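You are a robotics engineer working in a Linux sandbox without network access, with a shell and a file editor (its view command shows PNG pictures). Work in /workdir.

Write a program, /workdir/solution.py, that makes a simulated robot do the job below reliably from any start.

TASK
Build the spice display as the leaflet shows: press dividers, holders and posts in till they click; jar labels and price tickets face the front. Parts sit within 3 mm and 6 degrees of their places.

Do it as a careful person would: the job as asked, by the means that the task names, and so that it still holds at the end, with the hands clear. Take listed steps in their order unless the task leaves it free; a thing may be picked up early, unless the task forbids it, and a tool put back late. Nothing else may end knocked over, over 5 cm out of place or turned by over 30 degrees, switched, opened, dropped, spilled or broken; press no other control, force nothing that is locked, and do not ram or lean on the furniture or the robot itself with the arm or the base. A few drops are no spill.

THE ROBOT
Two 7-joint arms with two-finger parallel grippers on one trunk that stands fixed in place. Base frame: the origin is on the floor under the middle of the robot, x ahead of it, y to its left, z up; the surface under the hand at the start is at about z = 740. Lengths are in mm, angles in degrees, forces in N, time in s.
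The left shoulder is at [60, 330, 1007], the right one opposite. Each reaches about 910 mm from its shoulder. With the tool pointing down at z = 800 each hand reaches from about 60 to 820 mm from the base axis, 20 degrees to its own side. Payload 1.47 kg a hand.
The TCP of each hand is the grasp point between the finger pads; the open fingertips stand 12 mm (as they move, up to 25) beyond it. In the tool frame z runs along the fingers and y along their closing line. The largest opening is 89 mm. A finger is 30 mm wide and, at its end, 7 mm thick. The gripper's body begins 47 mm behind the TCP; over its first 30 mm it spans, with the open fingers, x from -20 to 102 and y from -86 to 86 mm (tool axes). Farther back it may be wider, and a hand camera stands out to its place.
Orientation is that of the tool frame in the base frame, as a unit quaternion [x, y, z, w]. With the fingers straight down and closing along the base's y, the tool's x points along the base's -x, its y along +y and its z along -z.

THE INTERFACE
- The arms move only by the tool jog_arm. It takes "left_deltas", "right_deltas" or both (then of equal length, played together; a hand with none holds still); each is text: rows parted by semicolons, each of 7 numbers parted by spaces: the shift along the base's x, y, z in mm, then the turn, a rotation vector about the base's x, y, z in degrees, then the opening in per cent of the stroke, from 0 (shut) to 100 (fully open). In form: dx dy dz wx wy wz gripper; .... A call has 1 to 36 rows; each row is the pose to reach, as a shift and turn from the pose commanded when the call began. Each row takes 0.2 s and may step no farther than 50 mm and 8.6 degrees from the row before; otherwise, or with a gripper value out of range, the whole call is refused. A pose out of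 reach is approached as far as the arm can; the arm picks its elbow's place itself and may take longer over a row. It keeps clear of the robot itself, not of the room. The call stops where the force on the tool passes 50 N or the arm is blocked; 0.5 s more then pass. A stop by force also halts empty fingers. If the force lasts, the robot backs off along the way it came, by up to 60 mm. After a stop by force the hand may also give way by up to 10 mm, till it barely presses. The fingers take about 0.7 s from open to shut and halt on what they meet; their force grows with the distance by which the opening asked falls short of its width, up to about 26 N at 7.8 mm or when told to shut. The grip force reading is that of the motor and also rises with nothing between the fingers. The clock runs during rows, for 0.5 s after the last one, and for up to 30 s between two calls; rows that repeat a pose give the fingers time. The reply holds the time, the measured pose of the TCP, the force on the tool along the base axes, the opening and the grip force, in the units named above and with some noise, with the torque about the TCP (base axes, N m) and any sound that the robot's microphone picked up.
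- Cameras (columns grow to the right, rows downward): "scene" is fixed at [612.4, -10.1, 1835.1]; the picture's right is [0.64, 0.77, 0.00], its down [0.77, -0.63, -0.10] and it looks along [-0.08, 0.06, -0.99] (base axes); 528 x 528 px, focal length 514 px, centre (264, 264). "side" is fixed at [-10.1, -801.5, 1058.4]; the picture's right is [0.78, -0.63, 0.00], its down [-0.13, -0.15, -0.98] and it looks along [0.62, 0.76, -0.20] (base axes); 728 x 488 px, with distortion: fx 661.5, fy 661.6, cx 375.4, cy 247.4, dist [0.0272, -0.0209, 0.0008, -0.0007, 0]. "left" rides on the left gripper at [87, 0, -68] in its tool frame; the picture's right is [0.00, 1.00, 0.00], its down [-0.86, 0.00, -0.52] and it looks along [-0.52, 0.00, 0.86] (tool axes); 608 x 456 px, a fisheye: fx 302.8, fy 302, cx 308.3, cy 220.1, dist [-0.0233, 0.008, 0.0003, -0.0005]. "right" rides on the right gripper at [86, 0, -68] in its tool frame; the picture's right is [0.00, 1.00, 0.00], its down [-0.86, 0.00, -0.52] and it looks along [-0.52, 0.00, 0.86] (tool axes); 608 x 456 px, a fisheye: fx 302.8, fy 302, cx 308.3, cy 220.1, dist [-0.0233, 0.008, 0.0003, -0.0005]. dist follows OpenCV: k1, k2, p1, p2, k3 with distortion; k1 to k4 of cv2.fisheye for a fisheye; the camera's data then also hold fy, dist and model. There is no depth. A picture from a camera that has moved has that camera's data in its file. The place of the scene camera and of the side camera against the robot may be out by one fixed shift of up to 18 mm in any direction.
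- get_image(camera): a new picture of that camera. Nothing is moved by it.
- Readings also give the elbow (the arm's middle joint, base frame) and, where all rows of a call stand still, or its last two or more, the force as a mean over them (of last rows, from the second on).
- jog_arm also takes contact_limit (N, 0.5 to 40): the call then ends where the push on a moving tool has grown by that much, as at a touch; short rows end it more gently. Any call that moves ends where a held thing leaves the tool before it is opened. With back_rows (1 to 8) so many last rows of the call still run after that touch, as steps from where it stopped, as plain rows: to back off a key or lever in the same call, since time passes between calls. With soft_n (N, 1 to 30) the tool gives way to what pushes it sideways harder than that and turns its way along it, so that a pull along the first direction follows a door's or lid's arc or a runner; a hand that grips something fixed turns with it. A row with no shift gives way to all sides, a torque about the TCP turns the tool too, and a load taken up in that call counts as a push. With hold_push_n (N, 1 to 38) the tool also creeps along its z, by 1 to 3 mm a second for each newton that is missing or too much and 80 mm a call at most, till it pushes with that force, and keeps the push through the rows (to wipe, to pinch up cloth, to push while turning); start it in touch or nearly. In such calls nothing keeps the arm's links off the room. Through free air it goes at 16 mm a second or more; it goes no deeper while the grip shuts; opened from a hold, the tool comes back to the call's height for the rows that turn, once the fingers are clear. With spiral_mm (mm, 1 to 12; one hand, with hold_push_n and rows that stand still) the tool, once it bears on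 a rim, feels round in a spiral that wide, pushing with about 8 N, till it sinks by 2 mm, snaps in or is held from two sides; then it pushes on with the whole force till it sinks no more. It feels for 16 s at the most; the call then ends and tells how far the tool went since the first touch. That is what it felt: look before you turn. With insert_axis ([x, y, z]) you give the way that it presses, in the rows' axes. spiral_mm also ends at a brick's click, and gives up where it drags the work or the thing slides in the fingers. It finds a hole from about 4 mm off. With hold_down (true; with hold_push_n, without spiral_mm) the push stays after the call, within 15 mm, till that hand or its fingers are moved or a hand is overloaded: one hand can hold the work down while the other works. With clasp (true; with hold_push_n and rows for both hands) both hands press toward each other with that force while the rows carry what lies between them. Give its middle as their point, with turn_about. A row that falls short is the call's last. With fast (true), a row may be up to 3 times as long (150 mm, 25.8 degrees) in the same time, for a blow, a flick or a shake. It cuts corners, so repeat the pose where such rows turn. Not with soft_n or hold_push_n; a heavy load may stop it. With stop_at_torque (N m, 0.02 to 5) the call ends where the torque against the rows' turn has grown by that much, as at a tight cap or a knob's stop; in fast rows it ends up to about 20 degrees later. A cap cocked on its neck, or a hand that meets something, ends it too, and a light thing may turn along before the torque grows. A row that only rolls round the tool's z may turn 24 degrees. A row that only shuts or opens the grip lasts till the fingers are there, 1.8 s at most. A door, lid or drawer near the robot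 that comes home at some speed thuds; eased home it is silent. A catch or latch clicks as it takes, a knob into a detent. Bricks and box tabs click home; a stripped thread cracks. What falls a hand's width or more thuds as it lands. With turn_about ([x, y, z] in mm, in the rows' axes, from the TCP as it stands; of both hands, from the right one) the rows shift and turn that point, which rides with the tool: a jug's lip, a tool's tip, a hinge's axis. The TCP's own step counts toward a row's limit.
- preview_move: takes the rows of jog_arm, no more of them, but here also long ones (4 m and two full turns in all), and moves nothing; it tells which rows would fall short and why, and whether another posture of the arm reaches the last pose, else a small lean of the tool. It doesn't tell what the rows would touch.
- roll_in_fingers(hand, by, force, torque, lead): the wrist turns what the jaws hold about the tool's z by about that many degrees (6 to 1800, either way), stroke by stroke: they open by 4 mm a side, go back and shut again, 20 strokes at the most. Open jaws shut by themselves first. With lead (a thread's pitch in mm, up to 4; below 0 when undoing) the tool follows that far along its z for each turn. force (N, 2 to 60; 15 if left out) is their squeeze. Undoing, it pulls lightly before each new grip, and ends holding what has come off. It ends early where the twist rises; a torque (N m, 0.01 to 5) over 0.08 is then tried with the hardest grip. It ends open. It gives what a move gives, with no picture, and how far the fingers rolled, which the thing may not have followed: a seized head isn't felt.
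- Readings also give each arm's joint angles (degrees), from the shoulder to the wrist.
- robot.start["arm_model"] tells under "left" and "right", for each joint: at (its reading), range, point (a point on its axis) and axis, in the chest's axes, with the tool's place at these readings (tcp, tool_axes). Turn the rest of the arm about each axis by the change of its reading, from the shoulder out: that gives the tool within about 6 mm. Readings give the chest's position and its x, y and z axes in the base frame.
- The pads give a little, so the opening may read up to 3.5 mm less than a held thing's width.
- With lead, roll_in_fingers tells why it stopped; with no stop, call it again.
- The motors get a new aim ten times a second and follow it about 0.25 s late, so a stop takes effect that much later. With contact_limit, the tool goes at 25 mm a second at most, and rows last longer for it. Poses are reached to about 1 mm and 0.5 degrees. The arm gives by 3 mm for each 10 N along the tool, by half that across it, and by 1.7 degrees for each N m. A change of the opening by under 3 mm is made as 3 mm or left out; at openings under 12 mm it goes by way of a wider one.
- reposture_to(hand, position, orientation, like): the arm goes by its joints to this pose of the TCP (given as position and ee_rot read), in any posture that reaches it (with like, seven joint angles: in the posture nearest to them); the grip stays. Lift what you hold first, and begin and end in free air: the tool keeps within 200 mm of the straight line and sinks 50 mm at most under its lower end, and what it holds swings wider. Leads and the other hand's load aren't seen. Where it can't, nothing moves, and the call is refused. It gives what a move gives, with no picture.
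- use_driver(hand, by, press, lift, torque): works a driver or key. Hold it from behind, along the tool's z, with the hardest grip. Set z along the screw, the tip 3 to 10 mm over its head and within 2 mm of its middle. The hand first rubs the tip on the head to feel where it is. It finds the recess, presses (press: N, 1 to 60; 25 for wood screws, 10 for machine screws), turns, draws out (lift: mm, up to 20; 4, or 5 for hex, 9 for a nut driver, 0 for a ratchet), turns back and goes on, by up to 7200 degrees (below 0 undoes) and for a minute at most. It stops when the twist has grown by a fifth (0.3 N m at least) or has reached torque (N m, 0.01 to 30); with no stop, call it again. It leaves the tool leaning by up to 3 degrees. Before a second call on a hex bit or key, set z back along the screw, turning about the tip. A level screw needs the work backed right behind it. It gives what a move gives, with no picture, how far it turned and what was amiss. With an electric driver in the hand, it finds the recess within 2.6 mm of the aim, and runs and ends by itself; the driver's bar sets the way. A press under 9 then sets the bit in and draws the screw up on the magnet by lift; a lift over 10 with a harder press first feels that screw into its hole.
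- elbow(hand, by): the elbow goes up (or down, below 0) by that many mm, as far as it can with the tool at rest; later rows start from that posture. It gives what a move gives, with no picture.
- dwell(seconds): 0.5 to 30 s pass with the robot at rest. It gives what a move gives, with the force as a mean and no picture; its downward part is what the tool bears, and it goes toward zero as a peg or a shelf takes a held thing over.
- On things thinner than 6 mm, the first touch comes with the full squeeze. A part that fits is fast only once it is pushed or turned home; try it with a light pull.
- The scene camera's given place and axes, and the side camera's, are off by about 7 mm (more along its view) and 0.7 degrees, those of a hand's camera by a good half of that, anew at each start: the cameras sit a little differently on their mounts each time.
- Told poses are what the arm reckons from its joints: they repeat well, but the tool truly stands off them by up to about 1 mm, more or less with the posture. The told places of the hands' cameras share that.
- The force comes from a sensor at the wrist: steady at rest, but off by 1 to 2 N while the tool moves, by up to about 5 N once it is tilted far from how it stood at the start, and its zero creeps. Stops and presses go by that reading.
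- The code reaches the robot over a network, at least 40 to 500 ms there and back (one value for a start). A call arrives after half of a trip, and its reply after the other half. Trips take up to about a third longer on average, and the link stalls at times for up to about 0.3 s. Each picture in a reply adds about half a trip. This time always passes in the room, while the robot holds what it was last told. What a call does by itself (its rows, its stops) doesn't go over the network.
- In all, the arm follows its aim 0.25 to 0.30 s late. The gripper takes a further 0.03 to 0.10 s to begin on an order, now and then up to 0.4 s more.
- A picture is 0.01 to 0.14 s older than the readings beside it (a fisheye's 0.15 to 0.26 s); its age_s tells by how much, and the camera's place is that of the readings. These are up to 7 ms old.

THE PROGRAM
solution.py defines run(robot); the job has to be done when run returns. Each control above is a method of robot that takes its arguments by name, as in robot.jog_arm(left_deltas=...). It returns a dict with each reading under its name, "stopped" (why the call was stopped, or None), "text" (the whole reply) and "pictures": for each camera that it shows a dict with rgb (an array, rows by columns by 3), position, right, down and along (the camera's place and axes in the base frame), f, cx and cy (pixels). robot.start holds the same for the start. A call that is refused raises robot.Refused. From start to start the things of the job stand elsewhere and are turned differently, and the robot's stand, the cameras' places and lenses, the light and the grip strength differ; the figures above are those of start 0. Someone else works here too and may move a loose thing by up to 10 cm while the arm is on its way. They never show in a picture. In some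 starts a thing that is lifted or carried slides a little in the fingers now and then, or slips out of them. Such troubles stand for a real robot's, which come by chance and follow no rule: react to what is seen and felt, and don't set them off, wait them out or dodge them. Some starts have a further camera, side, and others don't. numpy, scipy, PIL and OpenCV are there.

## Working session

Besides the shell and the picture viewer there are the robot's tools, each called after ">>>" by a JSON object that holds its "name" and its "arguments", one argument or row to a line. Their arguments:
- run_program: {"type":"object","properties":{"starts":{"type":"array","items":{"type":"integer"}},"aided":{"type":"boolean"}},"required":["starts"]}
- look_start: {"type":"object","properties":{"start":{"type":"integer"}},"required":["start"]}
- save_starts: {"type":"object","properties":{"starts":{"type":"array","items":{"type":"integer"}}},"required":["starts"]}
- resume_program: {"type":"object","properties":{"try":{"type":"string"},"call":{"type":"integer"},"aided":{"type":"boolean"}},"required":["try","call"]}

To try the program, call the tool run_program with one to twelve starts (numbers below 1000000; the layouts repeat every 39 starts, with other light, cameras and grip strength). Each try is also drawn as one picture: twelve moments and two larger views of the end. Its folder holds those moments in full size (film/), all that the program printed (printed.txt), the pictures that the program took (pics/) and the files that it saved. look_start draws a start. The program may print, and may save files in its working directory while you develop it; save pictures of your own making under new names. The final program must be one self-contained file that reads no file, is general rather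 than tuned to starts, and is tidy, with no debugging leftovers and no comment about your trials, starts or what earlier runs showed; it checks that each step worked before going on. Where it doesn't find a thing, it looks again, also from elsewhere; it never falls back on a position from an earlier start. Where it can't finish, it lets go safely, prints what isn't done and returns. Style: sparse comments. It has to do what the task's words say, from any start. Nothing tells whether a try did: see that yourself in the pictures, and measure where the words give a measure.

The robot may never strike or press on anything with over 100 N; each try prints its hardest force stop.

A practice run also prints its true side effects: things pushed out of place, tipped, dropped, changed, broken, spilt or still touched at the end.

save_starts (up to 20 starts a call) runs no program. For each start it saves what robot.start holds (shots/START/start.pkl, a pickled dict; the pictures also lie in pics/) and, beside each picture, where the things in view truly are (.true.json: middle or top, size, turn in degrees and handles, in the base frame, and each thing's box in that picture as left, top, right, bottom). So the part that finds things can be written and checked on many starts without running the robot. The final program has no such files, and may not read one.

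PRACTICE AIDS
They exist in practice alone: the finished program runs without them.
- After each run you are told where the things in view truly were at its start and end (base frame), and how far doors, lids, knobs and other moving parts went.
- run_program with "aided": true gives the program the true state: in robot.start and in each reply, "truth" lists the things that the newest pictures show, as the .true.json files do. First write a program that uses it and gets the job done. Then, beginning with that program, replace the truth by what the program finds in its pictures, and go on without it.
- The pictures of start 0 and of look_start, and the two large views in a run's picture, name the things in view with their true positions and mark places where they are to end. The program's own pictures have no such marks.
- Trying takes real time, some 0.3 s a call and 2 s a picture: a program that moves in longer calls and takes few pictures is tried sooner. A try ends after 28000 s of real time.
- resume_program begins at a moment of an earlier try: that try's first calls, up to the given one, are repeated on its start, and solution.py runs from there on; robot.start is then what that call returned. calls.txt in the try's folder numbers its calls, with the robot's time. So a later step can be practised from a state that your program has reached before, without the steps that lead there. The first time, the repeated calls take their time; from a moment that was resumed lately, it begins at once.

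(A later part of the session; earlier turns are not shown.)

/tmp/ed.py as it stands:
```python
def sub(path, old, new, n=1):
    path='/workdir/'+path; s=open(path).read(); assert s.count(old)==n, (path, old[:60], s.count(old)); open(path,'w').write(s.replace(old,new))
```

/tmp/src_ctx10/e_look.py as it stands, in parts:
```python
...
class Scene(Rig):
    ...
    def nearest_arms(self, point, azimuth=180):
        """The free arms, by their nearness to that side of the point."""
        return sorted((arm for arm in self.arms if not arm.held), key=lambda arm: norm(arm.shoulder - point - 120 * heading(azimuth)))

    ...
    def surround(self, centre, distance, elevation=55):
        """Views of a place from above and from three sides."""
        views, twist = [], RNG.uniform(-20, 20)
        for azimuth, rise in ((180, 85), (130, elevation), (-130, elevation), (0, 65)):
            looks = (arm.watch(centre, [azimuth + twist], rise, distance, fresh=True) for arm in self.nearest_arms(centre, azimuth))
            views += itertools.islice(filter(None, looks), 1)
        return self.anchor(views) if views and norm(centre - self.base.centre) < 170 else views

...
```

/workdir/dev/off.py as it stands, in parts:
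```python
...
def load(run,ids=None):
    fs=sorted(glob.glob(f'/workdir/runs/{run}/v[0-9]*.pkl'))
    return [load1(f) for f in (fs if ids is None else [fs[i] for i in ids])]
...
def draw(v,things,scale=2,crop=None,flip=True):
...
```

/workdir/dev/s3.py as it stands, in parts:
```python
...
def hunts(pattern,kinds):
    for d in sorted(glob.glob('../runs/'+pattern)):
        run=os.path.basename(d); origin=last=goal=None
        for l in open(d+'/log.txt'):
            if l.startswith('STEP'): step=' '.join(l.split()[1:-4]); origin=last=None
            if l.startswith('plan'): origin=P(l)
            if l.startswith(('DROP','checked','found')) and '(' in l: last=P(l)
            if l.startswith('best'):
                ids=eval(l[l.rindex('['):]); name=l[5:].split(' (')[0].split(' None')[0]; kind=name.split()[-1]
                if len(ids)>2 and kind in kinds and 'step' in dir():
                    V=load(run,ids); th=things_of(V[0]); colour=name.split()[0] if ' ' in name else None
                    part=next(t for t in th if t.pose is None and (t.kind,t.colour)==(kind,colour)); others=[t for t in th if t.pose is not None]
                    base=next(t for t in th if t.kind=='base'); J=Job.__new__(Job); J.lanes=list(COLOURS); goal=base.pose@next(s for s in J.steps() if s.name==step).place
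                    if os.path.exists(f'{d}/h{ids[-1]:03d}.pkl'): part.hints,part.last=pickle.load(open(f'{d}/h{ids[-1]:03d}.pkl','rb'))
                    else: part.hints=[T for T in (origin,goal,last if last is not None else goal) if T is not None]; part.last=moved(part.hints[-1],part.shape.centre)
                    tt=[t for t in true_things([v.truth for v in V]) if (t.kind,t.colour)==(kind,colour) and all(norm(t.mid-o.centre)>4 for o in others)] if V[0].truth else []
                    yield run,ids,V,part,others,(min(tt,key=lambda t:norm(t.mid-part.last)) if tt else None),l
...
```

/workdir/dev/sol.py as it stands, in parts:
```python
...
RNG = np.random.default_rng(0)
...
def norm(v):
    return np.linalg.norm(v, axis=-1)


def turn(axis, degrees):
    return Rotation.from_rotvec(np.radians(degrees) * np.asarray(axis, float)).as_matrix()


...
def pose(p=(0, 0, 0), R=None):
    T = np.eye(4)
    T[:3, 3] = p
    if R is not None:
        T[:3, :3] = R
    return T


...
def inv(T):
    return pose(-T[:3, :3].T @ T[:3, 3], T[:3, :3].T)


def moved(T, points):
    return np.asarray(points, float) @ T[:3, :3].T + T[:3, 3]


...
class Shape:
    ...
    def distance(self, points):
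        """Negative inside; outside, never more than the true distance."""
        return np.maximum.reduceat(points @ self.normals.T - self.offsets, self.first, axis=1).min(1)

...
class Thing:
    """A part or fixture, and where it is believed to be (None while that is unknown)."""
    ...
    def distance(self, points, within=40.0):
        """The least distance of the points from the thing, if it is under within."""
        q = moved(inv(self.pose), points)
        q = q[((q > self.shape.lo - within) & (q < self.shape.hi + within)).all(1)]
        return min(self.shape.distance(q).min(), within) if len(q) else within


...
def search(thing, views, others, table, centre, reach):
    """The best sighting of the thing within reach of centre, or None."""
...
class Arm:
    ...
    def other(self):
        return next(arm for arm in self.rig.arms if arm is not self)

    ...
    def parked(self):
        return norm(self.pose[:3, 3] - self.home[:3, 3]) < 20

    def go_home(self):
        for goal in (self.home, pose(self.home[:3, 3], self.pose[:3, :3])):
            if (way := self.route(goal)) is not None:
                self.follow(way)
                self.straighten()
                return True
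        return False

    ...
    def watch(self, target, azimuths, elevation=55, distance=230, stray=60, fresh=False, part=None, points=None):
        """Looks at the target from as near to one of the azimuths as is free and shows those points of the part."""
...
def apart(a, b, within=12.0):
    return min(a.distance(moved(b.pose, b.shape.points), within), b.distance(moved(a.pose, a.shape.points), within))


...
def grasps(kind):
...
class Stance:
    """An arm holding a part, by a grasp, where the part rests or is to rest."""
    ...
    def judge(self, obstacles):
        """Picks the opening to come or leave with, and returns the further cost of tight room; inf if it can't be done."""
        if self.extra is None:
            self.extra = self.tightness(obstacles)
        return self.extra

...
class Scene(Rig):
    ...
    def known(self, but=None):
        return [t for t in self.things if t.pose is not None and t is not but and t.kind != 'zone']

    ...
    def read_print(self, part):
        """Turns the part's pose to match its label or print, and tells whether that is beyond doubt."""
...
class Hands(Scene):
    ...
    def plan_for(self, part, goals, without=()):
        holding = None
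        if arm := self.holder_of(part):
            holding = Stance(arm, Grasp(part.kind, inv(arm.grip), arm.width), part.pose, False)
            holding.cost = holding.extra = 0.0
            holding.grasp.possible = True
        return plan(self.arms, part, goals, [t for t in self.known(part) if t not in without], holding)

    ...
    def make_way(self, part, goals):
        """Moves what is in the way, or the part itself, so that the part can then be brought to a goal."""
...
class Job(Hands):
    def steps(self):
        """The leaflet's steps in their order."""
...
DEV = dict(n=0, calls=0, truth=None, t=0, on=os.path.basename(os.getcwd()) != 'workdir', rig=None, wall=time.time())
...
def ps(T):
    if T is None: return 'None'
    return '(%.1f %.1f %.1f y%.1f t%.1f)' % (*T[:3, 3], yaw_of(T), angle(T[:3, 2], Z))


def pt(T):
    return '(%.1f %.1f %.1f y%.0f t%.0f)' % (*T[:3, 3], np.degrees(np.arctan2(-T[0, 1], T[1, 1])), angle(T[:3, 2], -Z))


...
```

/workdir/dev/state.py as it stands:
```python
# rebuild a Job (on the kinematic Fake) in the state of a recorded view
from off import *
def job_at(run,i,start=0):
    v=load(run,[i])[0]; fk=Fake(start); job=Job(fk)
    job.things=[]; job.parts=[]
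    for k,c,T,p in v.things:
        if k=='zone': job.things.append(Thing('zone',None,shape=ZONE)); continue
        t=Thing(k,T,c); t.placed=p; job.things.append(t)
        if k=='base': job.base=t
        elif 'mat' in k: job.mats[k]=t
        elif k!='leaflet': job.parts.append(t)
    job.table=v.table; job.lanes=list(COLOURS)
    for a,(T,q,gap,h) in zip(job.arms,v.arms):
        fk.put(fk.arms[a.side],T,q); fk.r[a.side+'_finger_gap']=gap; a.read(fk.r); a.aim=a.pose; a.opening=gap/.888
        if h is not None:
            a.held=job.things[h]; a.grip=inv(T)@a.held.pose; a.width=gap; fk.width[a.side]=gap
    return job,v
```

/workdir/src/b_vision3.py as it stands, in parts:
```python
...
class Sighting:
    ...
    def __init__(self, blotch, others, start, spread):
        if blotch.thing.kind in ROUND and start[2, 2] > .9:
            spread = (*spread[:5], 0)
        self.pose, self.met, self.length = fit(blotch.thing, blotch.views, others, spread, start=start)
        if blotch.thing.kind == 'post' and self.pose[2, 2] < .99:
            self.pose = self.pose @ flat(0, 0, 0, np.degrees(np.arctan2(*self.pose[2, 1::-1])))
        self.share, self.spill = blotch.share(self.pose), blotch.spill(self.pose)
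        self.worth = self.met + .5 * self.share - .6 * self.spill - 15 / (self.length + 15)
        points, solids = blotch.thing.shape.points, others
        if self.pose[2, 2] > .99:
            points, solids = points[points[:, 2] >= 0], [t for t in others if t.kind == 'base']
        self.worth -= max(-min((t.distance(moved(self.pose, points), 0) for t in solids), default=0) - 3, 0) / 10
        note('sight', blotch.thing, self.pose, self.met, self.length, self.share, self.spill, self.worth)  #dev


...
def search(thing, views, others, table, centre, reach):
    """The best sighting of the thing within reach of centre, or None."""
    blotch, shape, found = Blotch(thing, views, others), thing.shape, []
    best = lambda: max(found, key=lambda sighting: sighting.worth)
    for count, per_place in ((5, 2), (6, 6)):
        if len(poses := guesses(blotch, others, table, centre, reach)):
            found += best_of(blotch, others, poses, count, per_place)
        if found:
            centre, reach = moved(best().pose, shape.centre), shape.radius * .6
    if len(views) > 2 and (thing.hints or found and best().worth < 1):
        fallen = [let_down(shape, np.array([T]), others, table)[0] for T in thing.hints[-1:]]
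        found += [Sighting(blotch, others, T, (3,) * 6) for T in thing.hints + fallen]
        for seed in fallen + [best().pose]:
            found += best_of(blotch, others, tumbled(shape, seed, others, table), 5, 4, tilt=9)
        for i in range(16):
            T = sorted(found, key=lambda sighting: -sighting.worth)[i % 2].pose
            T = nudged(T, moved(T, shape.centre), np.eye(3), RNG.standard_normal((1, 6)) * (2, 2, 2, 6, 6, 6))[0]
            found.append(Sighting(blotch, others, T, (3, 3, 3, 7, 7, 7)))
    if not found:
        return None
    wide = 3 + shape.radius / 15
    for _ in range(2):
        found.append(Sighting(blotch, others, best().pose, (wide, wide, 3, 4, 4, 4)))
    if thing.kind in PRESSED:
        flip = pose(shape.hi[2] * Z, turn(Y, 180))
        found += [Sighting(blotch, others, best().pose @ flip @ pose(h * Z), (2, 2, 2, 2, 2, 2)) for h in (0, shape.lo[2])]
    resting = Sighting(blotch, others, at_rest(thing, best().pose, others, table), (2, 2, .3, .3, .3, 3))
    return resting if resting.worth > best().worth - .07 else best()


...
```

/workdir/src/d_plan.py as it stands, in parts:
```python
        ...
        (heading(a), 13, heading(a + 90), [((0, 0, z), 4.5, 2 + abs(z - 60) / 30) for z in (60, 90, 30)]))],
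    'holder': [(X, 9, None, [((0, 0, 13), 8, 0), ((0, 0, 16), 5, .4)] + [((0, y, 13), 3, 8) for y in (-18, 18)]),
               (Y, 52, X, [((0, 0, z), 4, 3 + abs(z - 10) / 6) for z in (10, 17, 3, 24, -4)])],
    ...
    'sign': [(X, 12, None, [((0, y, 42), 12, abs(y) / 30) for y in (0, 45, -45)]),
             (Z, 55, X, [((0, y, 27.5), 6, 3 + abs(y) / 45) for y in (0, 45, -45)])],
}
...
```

```bash
cd /workdir/dev; for s in 3 5 27; do grep "^best" ../runs/022_start$s/log.txt | tail -1; done; cat > n2.py <<'E'
from state import *
run,i,start,name=sys.argv[1],int(sys.argv[2]),int(sys.argv[3]),sys.argv[4]
job,v=job_at(run,i,start)
st=next(s for s in job.steps() if s.name==name)
part=next(p for p in job.parts if p.pose is None and p.kind==st.kind)
V=load(run,range(i-3,i+1)); part.hints,part.last=pickle.load(open(f'../runs/{run}/h{i:03d}.pkl','rb'))
f=search(part,V,job.known(part),job.table,np.r_[part.last[:2],770],220); part.pose=f.pose; job.read_print(part) if 0 else 0; print(ps(f.pose),f.worth,f.pose[:3].round(2).tolist(), 'base',ps(job.base.pose))
pickle.dump(f.pose,open('/tmp/p.pkl','wb'))
ims=[cv2.resize(draw(w,[part],3,(part.centre,part.shape.radius*1.2+25)),(320,256),interpolation=cv2.INTER_AREA) for w in V]
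cv2.imwrite(f'../view/c{start}.png',np.clip(np.concatenate(ims,1)[...,::-1]*1.35,0,255).astype(np.uint8))
goals=[job.base.pose@st.place]; others=job.known(part); T=part.pose
print([(str(t),round(float(apart(part,t)),1)) for t in others if apart(part,t)<10])
picks=[Stance(a,g,T,False) for g in grasps(part.kind) for a in job.arms if T[2,:3]@g.tcp[:3,2]<-.48 and abs(T[2,:3]@g.tcp[:3,1])<.5]
ok=sorted([s for s in picks if s.judge(others)<np.inf],key=lambda s:s.cost); print('picks',len(picks),len(ok),'plan',job.plan_for(part,goals))
Arm.travel=lambda self,T:(print('travel',self.side,pt(T)),1/0)
DEV['echo']=True
job.study=lambda p:None
try: job.make_way(part,goals)
except ZeroDivisionError: pass
except Trouble as t: print('TROUBLE',t)
E

```

```text
best post (557.5 165.0 746.0 y179.9 t90.0) 0.96 [32, 33]
best holder (568.8 -54.6 783.8 y163.4 t90.0) 1.08 [56, 57, 58, 59]
best sign (527.0 -210.4 755.9 y-164.3 t64.3) 1.21 [139, 140, 141, 142]
```

```bash
cd /workdir/dev; grep -n "^STEP post 1" -A400 ../runs/022_start3/log.txt | grep -v "^[0-9]*-\(fit\|sight\|base\)" | cut -c1-150 | head -32; (python3 n2.py 022_start5 59 5 "holder 1" | grep -v "^fit\|^sight" > /tmp/a1.txt 2>&1 &); python3 n2.py 022_start27 142 27 sign | grep -v "^fit\|^sight"; sleep 15; cat /tmp/a1.txt
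```

```text
524:STEP post 1 329.9 123 53.92 469.85
525-plan post (715.6 -180.6 761.4 y-0.2 t0.0) 2.77 right (709.1 -180.6 870.7 y180 t30) 39 right (680.7 135.9 866.7 y-150 t30) 29
526-  #124 t334 jog r (609.9 -27.5 845.7 y180 t0) F[ 0.  -0.3 -0.2] g38.9 q[26, 38, 4, 84, -2, 58, 30]   
527-  #125 t338 jog r (708.9 -180.3 951.4 y180 t30) F[ 0.2 -0.6  0.3] g38.9 q[18, 21, -5, 103, -12, 27, 24]   
528-  #126 view 31 right eye [ 751. -183. 1062.]
533-  #127 t339 jog r (708.8 -181.8 951.4 y180 t30) F[ 0.  -0.5  0.4] g38.9 q[18, 21, -5, 104, -12, 27, 24]   
534-  #128 t343 jog r (708.9 -181.1 871.1 y180 t30) F[ 0.1 -0.6  0.4] g38.9 q[19, 28, -7, 107, -15, 16, 27] 7  
535-  #129 t345 jog r (708.9 -181.1 871.0 y180 t30) F[-0.2 -0.6  0.4] g12.8 q[19, 28, -7, 107, -15, 16, 27]   
536-  #130 t348 jog r (708.8 -180.7 906.7 y180 t30) F[ 0.3 -0.6 -0.3] g12.8 q[19, 25, -6, 106, -14, 21, 26] 25  
537-  #131 t351 jog l (499.5 400.6 1016.7 y180 t0) F[-0.2  0.3  0. ] g88.7 q[1, -6, -10, 115, -1, 71, -8]   
538-  #132 t356 jog r (680.2 136.4 925.7 y-150 t30) F[0.3 0.1 0.6] g0.0 q[33, 45, 7, 70, -14, 36, 16]  row 18 (right hand): the held thing left the to
539-TROUBLE the post slipped out of the fingers
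540-  #133 t357 jog r (680.3 136.4 925.7 y-150 t30) F[ 0.6 -0.6  0.4] g28.7 q[33, 45, 7, 70, -14, 36, 16]   
541-  #134 t359 jog r (680.7 136.3 966.2 y-150 t30) F[ 0.3 -0.7  0.3] g28.7 q[33, 43, 7, 66, -14, 41, 15] 15  
542-  #135 t364 jog l (643.6 247.3 1020.6 y-69 t10) F[-0.3  0.1  0. ] g88.7 q[10, 19, -7, 86, 12, 72, 112]   
543-  #136 view 32 left eye [ 611.  337. 1073.]
544-  #137 t368 jog l (548.1 215.2 996.2 y-29 t20) F[ 0.1  0.2 -0.3] g88.7 q[16, -8, -4, 127, 8, 41, 158]   
545-  #138 view 33 left eye [ 459.  267. 1031.]
582-best post (557.5 165.0 746.0 y179.9 t90.0) 0.96 [32, 33]
583-found post (557.5 165.0 746.0 y179.9 t90.0) 0.96
584-CRASH Traceback (most recent call last):
585-  File "solution.py", line 2258, in run
586-    job.build(steps)
587-    ~~~~~~~~~^^^^^^^
588-  File "solution.py", line 2237, in build
589-    self.install(step)
590-    ~~~~~~~~~~~~^^^^^^
591-  File "solution.py", line 2403, in _install3
592-    return _install2(self, step)
593-  File "solution.py", line 2350, in _dev_install
594-    _install(self, step)
595-    ~~~~~~~~^^^^^^^^^^^^
(526.9 -210.3 756.1 y15.6 t64.6) 1.2058791699511977 [[0.41, -0.26, 0.87, 526.92], [0.12, 0.97, 0.23, -210.3], [-0.9, 0.01, 0.43, 756.06]] base (519.5 161.0 757.5 y-0.1 t0.0)
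[('parts mat', -2.2)]
picks 156 0 plan None
travel right (612.2 -143.0 833.7 y180 t0)
(568.9 -54.7 783.9 y163.9 t90.0) 1.073420507231736 [[-0.96, 0.0, 0.28, 568.92], [0.28, -0.0, 0.96, -54.68], [0.0, 1.0, 0.0, 783.92]] base (618.3 11.1 758.0 y-0.0 t0.0)
[('divider', 8.6), ('base', 0.1)]
picks 144 0 plan None
travel right (599.9 -48.7 854.7 y-135 t0)
```

```bash
cd /workdir/dev; python3 - <<'E'
from off import *
V=load('022_start3',[32,33]); p=Thing('post',pose((557.5,165,746),turn(Y,90)))
a=np.concatenate([cv2.resize(draw(v,[p],2,((620,165,750),170)),(640,512),interpolation=cv2.INTER_AREA) for v in V],1)[...,::-1]*1.3
b=np.concatenate([cv2.imread(f'../view/c{s}.png') for s in (5,27)])
cv2.imwrite('../view/s.png',np.clip(np.concatenate([a,b]),0,255).astype(np.uint8))
E
grep -n "^STEP post 1" -A400 ../runs/022_start3/log.txt | grep "sight post" | tail -8
```

```text
567-sight post (691.2 163.9 760.3 y-0.5 t89.2) 0.56 539.92 0.67 0.0 0.8
569-sight post (599.2 170.7 749.0 y-1.7 t0.5) 0.51 495.44 0.34 0.006135688 0.62
571-sight post (570.8 173.9 763.5 y139.9 t89.6) 0.47 375.54 0.45 0.0 0.66
573-sight post (689.5 171.0 765.3 y0.6 t92.3) 0.65 555.9 0.73 0.0 0.99
575-sight post (690.2 178.4 760.8 y0.6 t91.4) 0.68 558.28 -0.7 0.0 0.31
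577-sight post (557.7 169.5 759.8 y-179.1 t86.9) 0.67 564.08 0.76 0.0 1.03
579-sight post (547.9 169.6 759.6 y-179.5 t87.5) 0.64 567.78 0.76 0.0 0.99
581-sight post (557.5 165.0 746.0 y179.9 t90.0) 0.96 209.96 0.51 0.0 0.96
```

View /workdir/view/s.png

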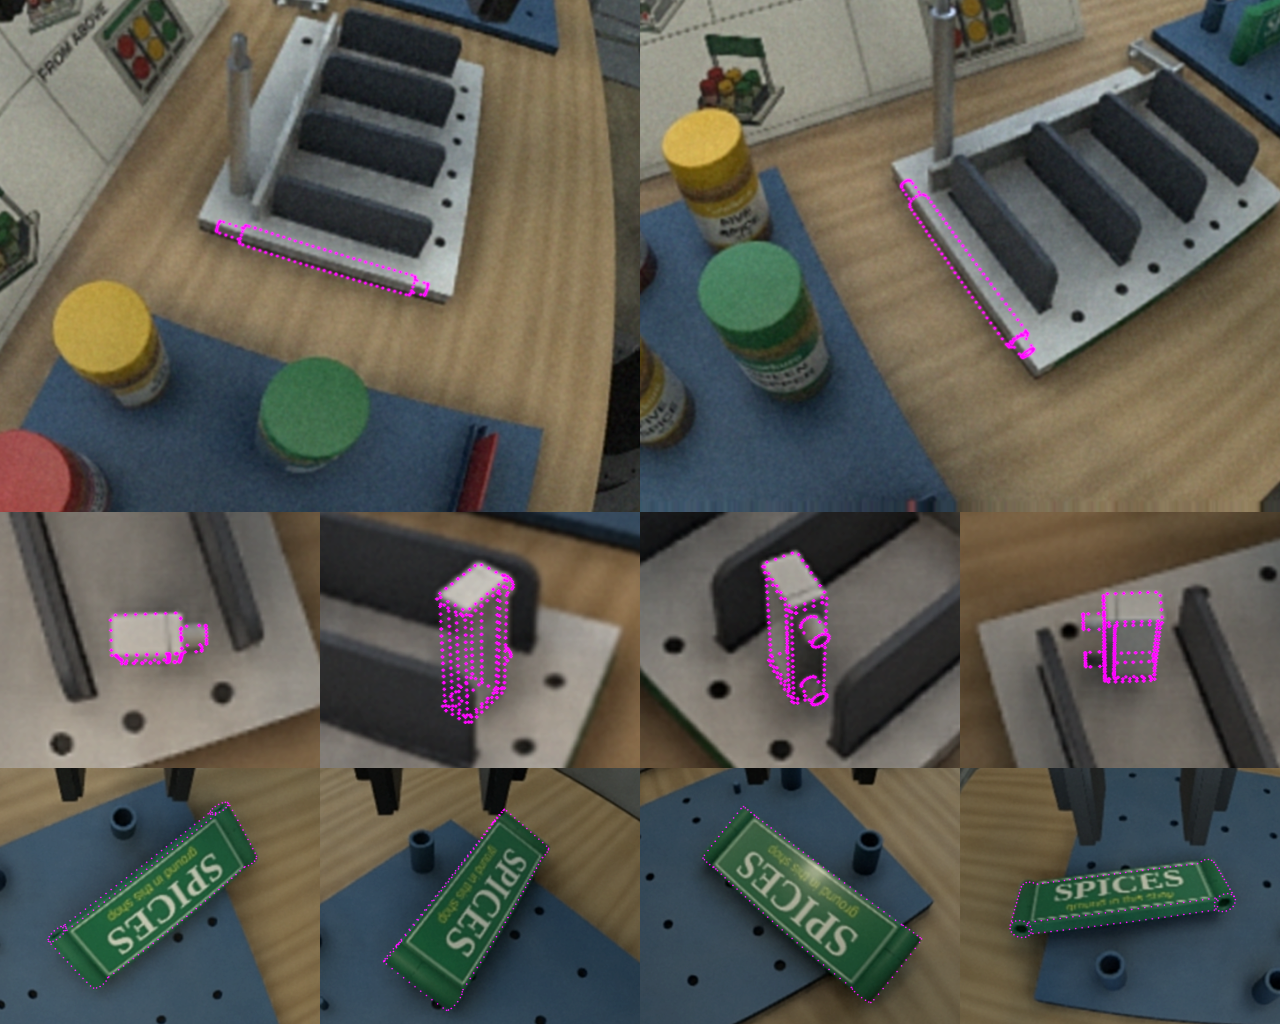

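```bash
cd /workdir; python3 - <<'E'
import sys; sys.path.insert(0,'/tmp')
from ed import sub
sub('src/b_vision3.py','''        self.worth -= max(-min((t.distance(moved(self.pose, points), 0) for t in solids), default=0) - 3, 0) / 10
''','''        for solid in solids:
            if norm(solid.centre - self.pose[:3, 3]) < solid.shape.radius + 2 * blotch.thing.shape.radius:
                depth = -solid.shape.distance(moved(inv(solid.pose) @ self.pose, points))
                self.worth -= max(depth.max() - 3, 0) / 10 + max((depth > 1.5).mean() - .05, 0)
''')
sub('src/b_vision3.py',"    if len(views) > 2 and (thing.hints or found and best().worth < 1):","    if len(views) > 1 and (thing.hints or found and best().worth < 1):")
sub('src/e_look.py','''        views, twist = [], RNG.uniform(-20, 20)
        for azimuth, rise in ((180, 85), (130, elevation), (-130, elevation), (0, 65)):
            looks = (arm.watch(centre, [azimuth + twist], rise, distance, fresh=True) for arm in self.nearest_arms(centre, azimuth))
            views += itertools.islice(filter(None, looks), 1)
''','''        def looks(azimuth, rise):
            arms = self.nearest_arms(centre, azimuth)
            for arm in arms:
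                yield arm.watch(centre, [azimuth], rise, distance, fresh=True)
            for arm in arms:
                if not (arm.other.held or arm.other.parked()) and arm.other.go_home():
                    yield arm.watch(centre, [azimuth], rise, distance, fresh=True)

        views, twist = [], RNG.uniform(-20, 20)
        for azimuth, rise in ((180, 85), (130, elevation), (-130, elevation), (0, 65)):
            views += itertools.islice(filter(None, looks(azimuth + twist, rise)), 1)
''')
sub('src/d_plan.py','''    'holder': [(X, 9, None, [((0, 0, 13), 8, 0), ((0, 0, 16), 5, .4)] + [((0, y, 13), 3, 8) for y in (-18, 18)]),''',
'''    'holder': [(X, 9, None, [((0, 0, 13), 8, 0), ((0, 0, 16), 5, .4)]), (X, 11.4, None, [((0, y, 10), 2, 8) for y in (-19, 19)]),''')
sub('src/d_plan.py','''             (Z, 55, X, [((0, y, 27.5), 6, 3 + abs(y) / 45) for y in (0, 45, -45)])],''',
'''             (Z, 55, X, [((0, y, 27.5), 6, 3 + abs(y) / 45) for y in (0, 45, -45)] + [((0, 0, 27.5), -1, 7)])],''')
E
python3 dev/build.py; cd dev; sed -i 's/if len(ids)>2 and kind/if len(ids)>1 and kind/' s3.py; (python3 s3.py "022_*" post > /tmp/a1.txt 2>&1;  python3 n2.py 022_start5 59 5 "holder 1" | grep -v "^fit\|^sight" >> /tmp/a1.txt;  python3 n2.py 022_start27 142 27 sign | grep -v "^fit\|^sight" >> /tmp/a1.txt ) & python3 s3.py "020_*" post; wait; cat /tmp/a1.txt
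```

```text
2372 lines
020/1 post 41 was 1.1 cpu13 (685.7 140.8 758.3 y-9.8 t0.2) w1.07(m0.77 s0.66 L922)
020/1 post 47 was 1.1 cpu10 (685.6 -19.9 758.2 y2.9 t0.4) w1.09(m0.81 s0.62 L489)
020/13 post 45 was 0.95 cpu14 (715.3 -299.6 761.4 y3.4 t0.0) w0.91(m0.79 s0.34 L1075)
020/17 post 42 was 0.92 cpu13 (637.6 -241.7 758.5 y-91.2 t90.0) w0.84(m0.48 s0.80 L1118)
020/17 post 47 was 0.86 cpu15 (646.8 -234.3 758.5 y-91.5 t90.0) w0.87(m0.55 s0.77 L1229)
020/22 post 48 was 0.88 cpu15 (616.3 -228.8 761.4 y10.6 t0.1) w0.88(m0.65 s0.55 L1015)
020/26 post 37 was 0.9 cpu13 (566.4 -330.0 761.2 y11.8 t0.1) w0.93(m0.80 s0.34 L955)
020/26 post 41 was 0.94 cpu13 (566.2 -329.8 761.3 y-6.2 t0.0) w0.96(m0.86 s0.33 L857)
020/26 post 49 was 0.85 cpu13 (567.0 -450.0 761.2 y13.5 t0.0) w0.85(m0.80 s0.21 L957)
020/26 post 53 was 0.84 cpu15 (566.8 -450.1 761.2 y-10.9 t0.1) w0.81(m0.78 s0.14 L1185)
020/31 post 48 was 0.95 cpu14 (615.9 -80.1 761.6 y-12.4 t0.0) w0.95(m0.73 s0.61 L842)
020/31 post 58 was 1.1 cpu15 (586.2 80.4 759.2 y28.2 t0.3) w1.06(m0.77 s0.61 L1107)
020/33 post 36 was 0.99 cpu6 (685.8 139.1 759.4 y0.3 t0.1) w1.11(m0.83 s0.65 L522)
020/33 post 44 was 1.2 cpu11 (685.9 -20.5 759.6 y-5.5 t0.1) w1.20(m0.84 s0.77 L843)
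020/9 post 32 was 1.02 cpu6 (717.4 -79.4 762.2 y-16.2 t0.0) w1.03(m0.77 s0.68 L613)
020/9 post 38 was 1.21 cpu12 (686.3 79.8 759.6 y5.9 t0.1) w1.17(m0.84 s0.72 L720)
022/18 post 45 was 1.04 cpu17 (637.0 -119.7 759.0 y-17.4 t0.2) w0.98(m0.77 s0.45 L1155)
022/27 post 35 was 1.09 cpu16 (587.2 81.4 758.9 y3.4 t0.7) w1.03(m0.74 s0.62 L1048)
022/3 post 32 was 0.96 cpu9 (684.8 139.4 758.6 y-2.6 t0.3) w0.94(m0.78 s0.39 L455)
022/30 post 37 was 1.16 cpu15 (636.1 -69.7 759.7 y-4.4 t0.1) w1.14(m0.81 s0.73 L1020)
022/5 post 34 was 0.98 cpu14 (716.3 -229.4 761.6 y-32.1 t0.0) w0.98(m0.82 s0.38 L1089)
022/5 post 42 was 1.2 cpu16 (686.3 -69.9 759.8 y2.4 t0.2) w1.17(m0.82 s0.73 L1132)
(568.9 -54.7 783.9 y163.9 t90.0) 1.073420507231736 [[-0.96, 0.0, 0.28, 568.92], [0.28, -0.0, 0.96, -54.68], [0.0, 1.0, 0.0, 783.92]] base (618.3 11.1 758.0 y-0.0 t0.0)
[('divider', 8.6), ('base', 0.1)]
picks 144 27 plan None
travel right (571.7 -45.1 863.0 y-106 t0)
(526.9 -210.3 756.1 y15.6 t64.6) 1.2058791699511977 [[0.41, -0.26, 0.87, 526.92], [0.12, 0.97, 0.23, -210.3], [-0.9, 0.01, 0.43, 756.06]] base (519.5 161.0 757.5 y-0.1 t0.0)
[('parts mat', -2.2)]
picks 208 7 plan <sol.Plan object at 0x7fd0d6e44cb0>
travel right (511.0 -204.5 849.4 y105 t30)
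```

```bash
cd /workdir && ls && wc -l src/*.py && cat dev/build.py
```

```text
dev
pics
runs
shots
solution.py
src
start0
view
   282 src/a_shapes.py
   154 src/b_vision.py
   246 src/b_vision2.py
   271 src/b_vision3.py
   395 src/c_arms.py
   191 src/d_plan.py
   243 src/e_look.py
   498 src/f_job.py
  2280 total
# usage: build.py [final] [extra module]   -> /workdir/solution.py (dev build keeps '#dev' lines and appends dev/hooks.py)
import sys, glob, re
final = 'final' in sys.argv
text = ''.join(open(f).read() for f in sorted(glob.glob('/workdir/src/*.py')))
if final:
    text = ''.join(l for l in text.splitlines(True) if '#dev' not in l)
    assert 'note(' not in text
else:
    text += open('/workdir/dev/hooks.py').read()
    open('/workdir/dev/sol.py', 'w').write(text)
    for f in sys.argv[1:]: text += '\n' + open(f).read()
compile(text, 'solution.py', 'exec')
open('/workdir/solution.py', 'w').write(text)
print(len(text.splitlines()), 'lines')
```

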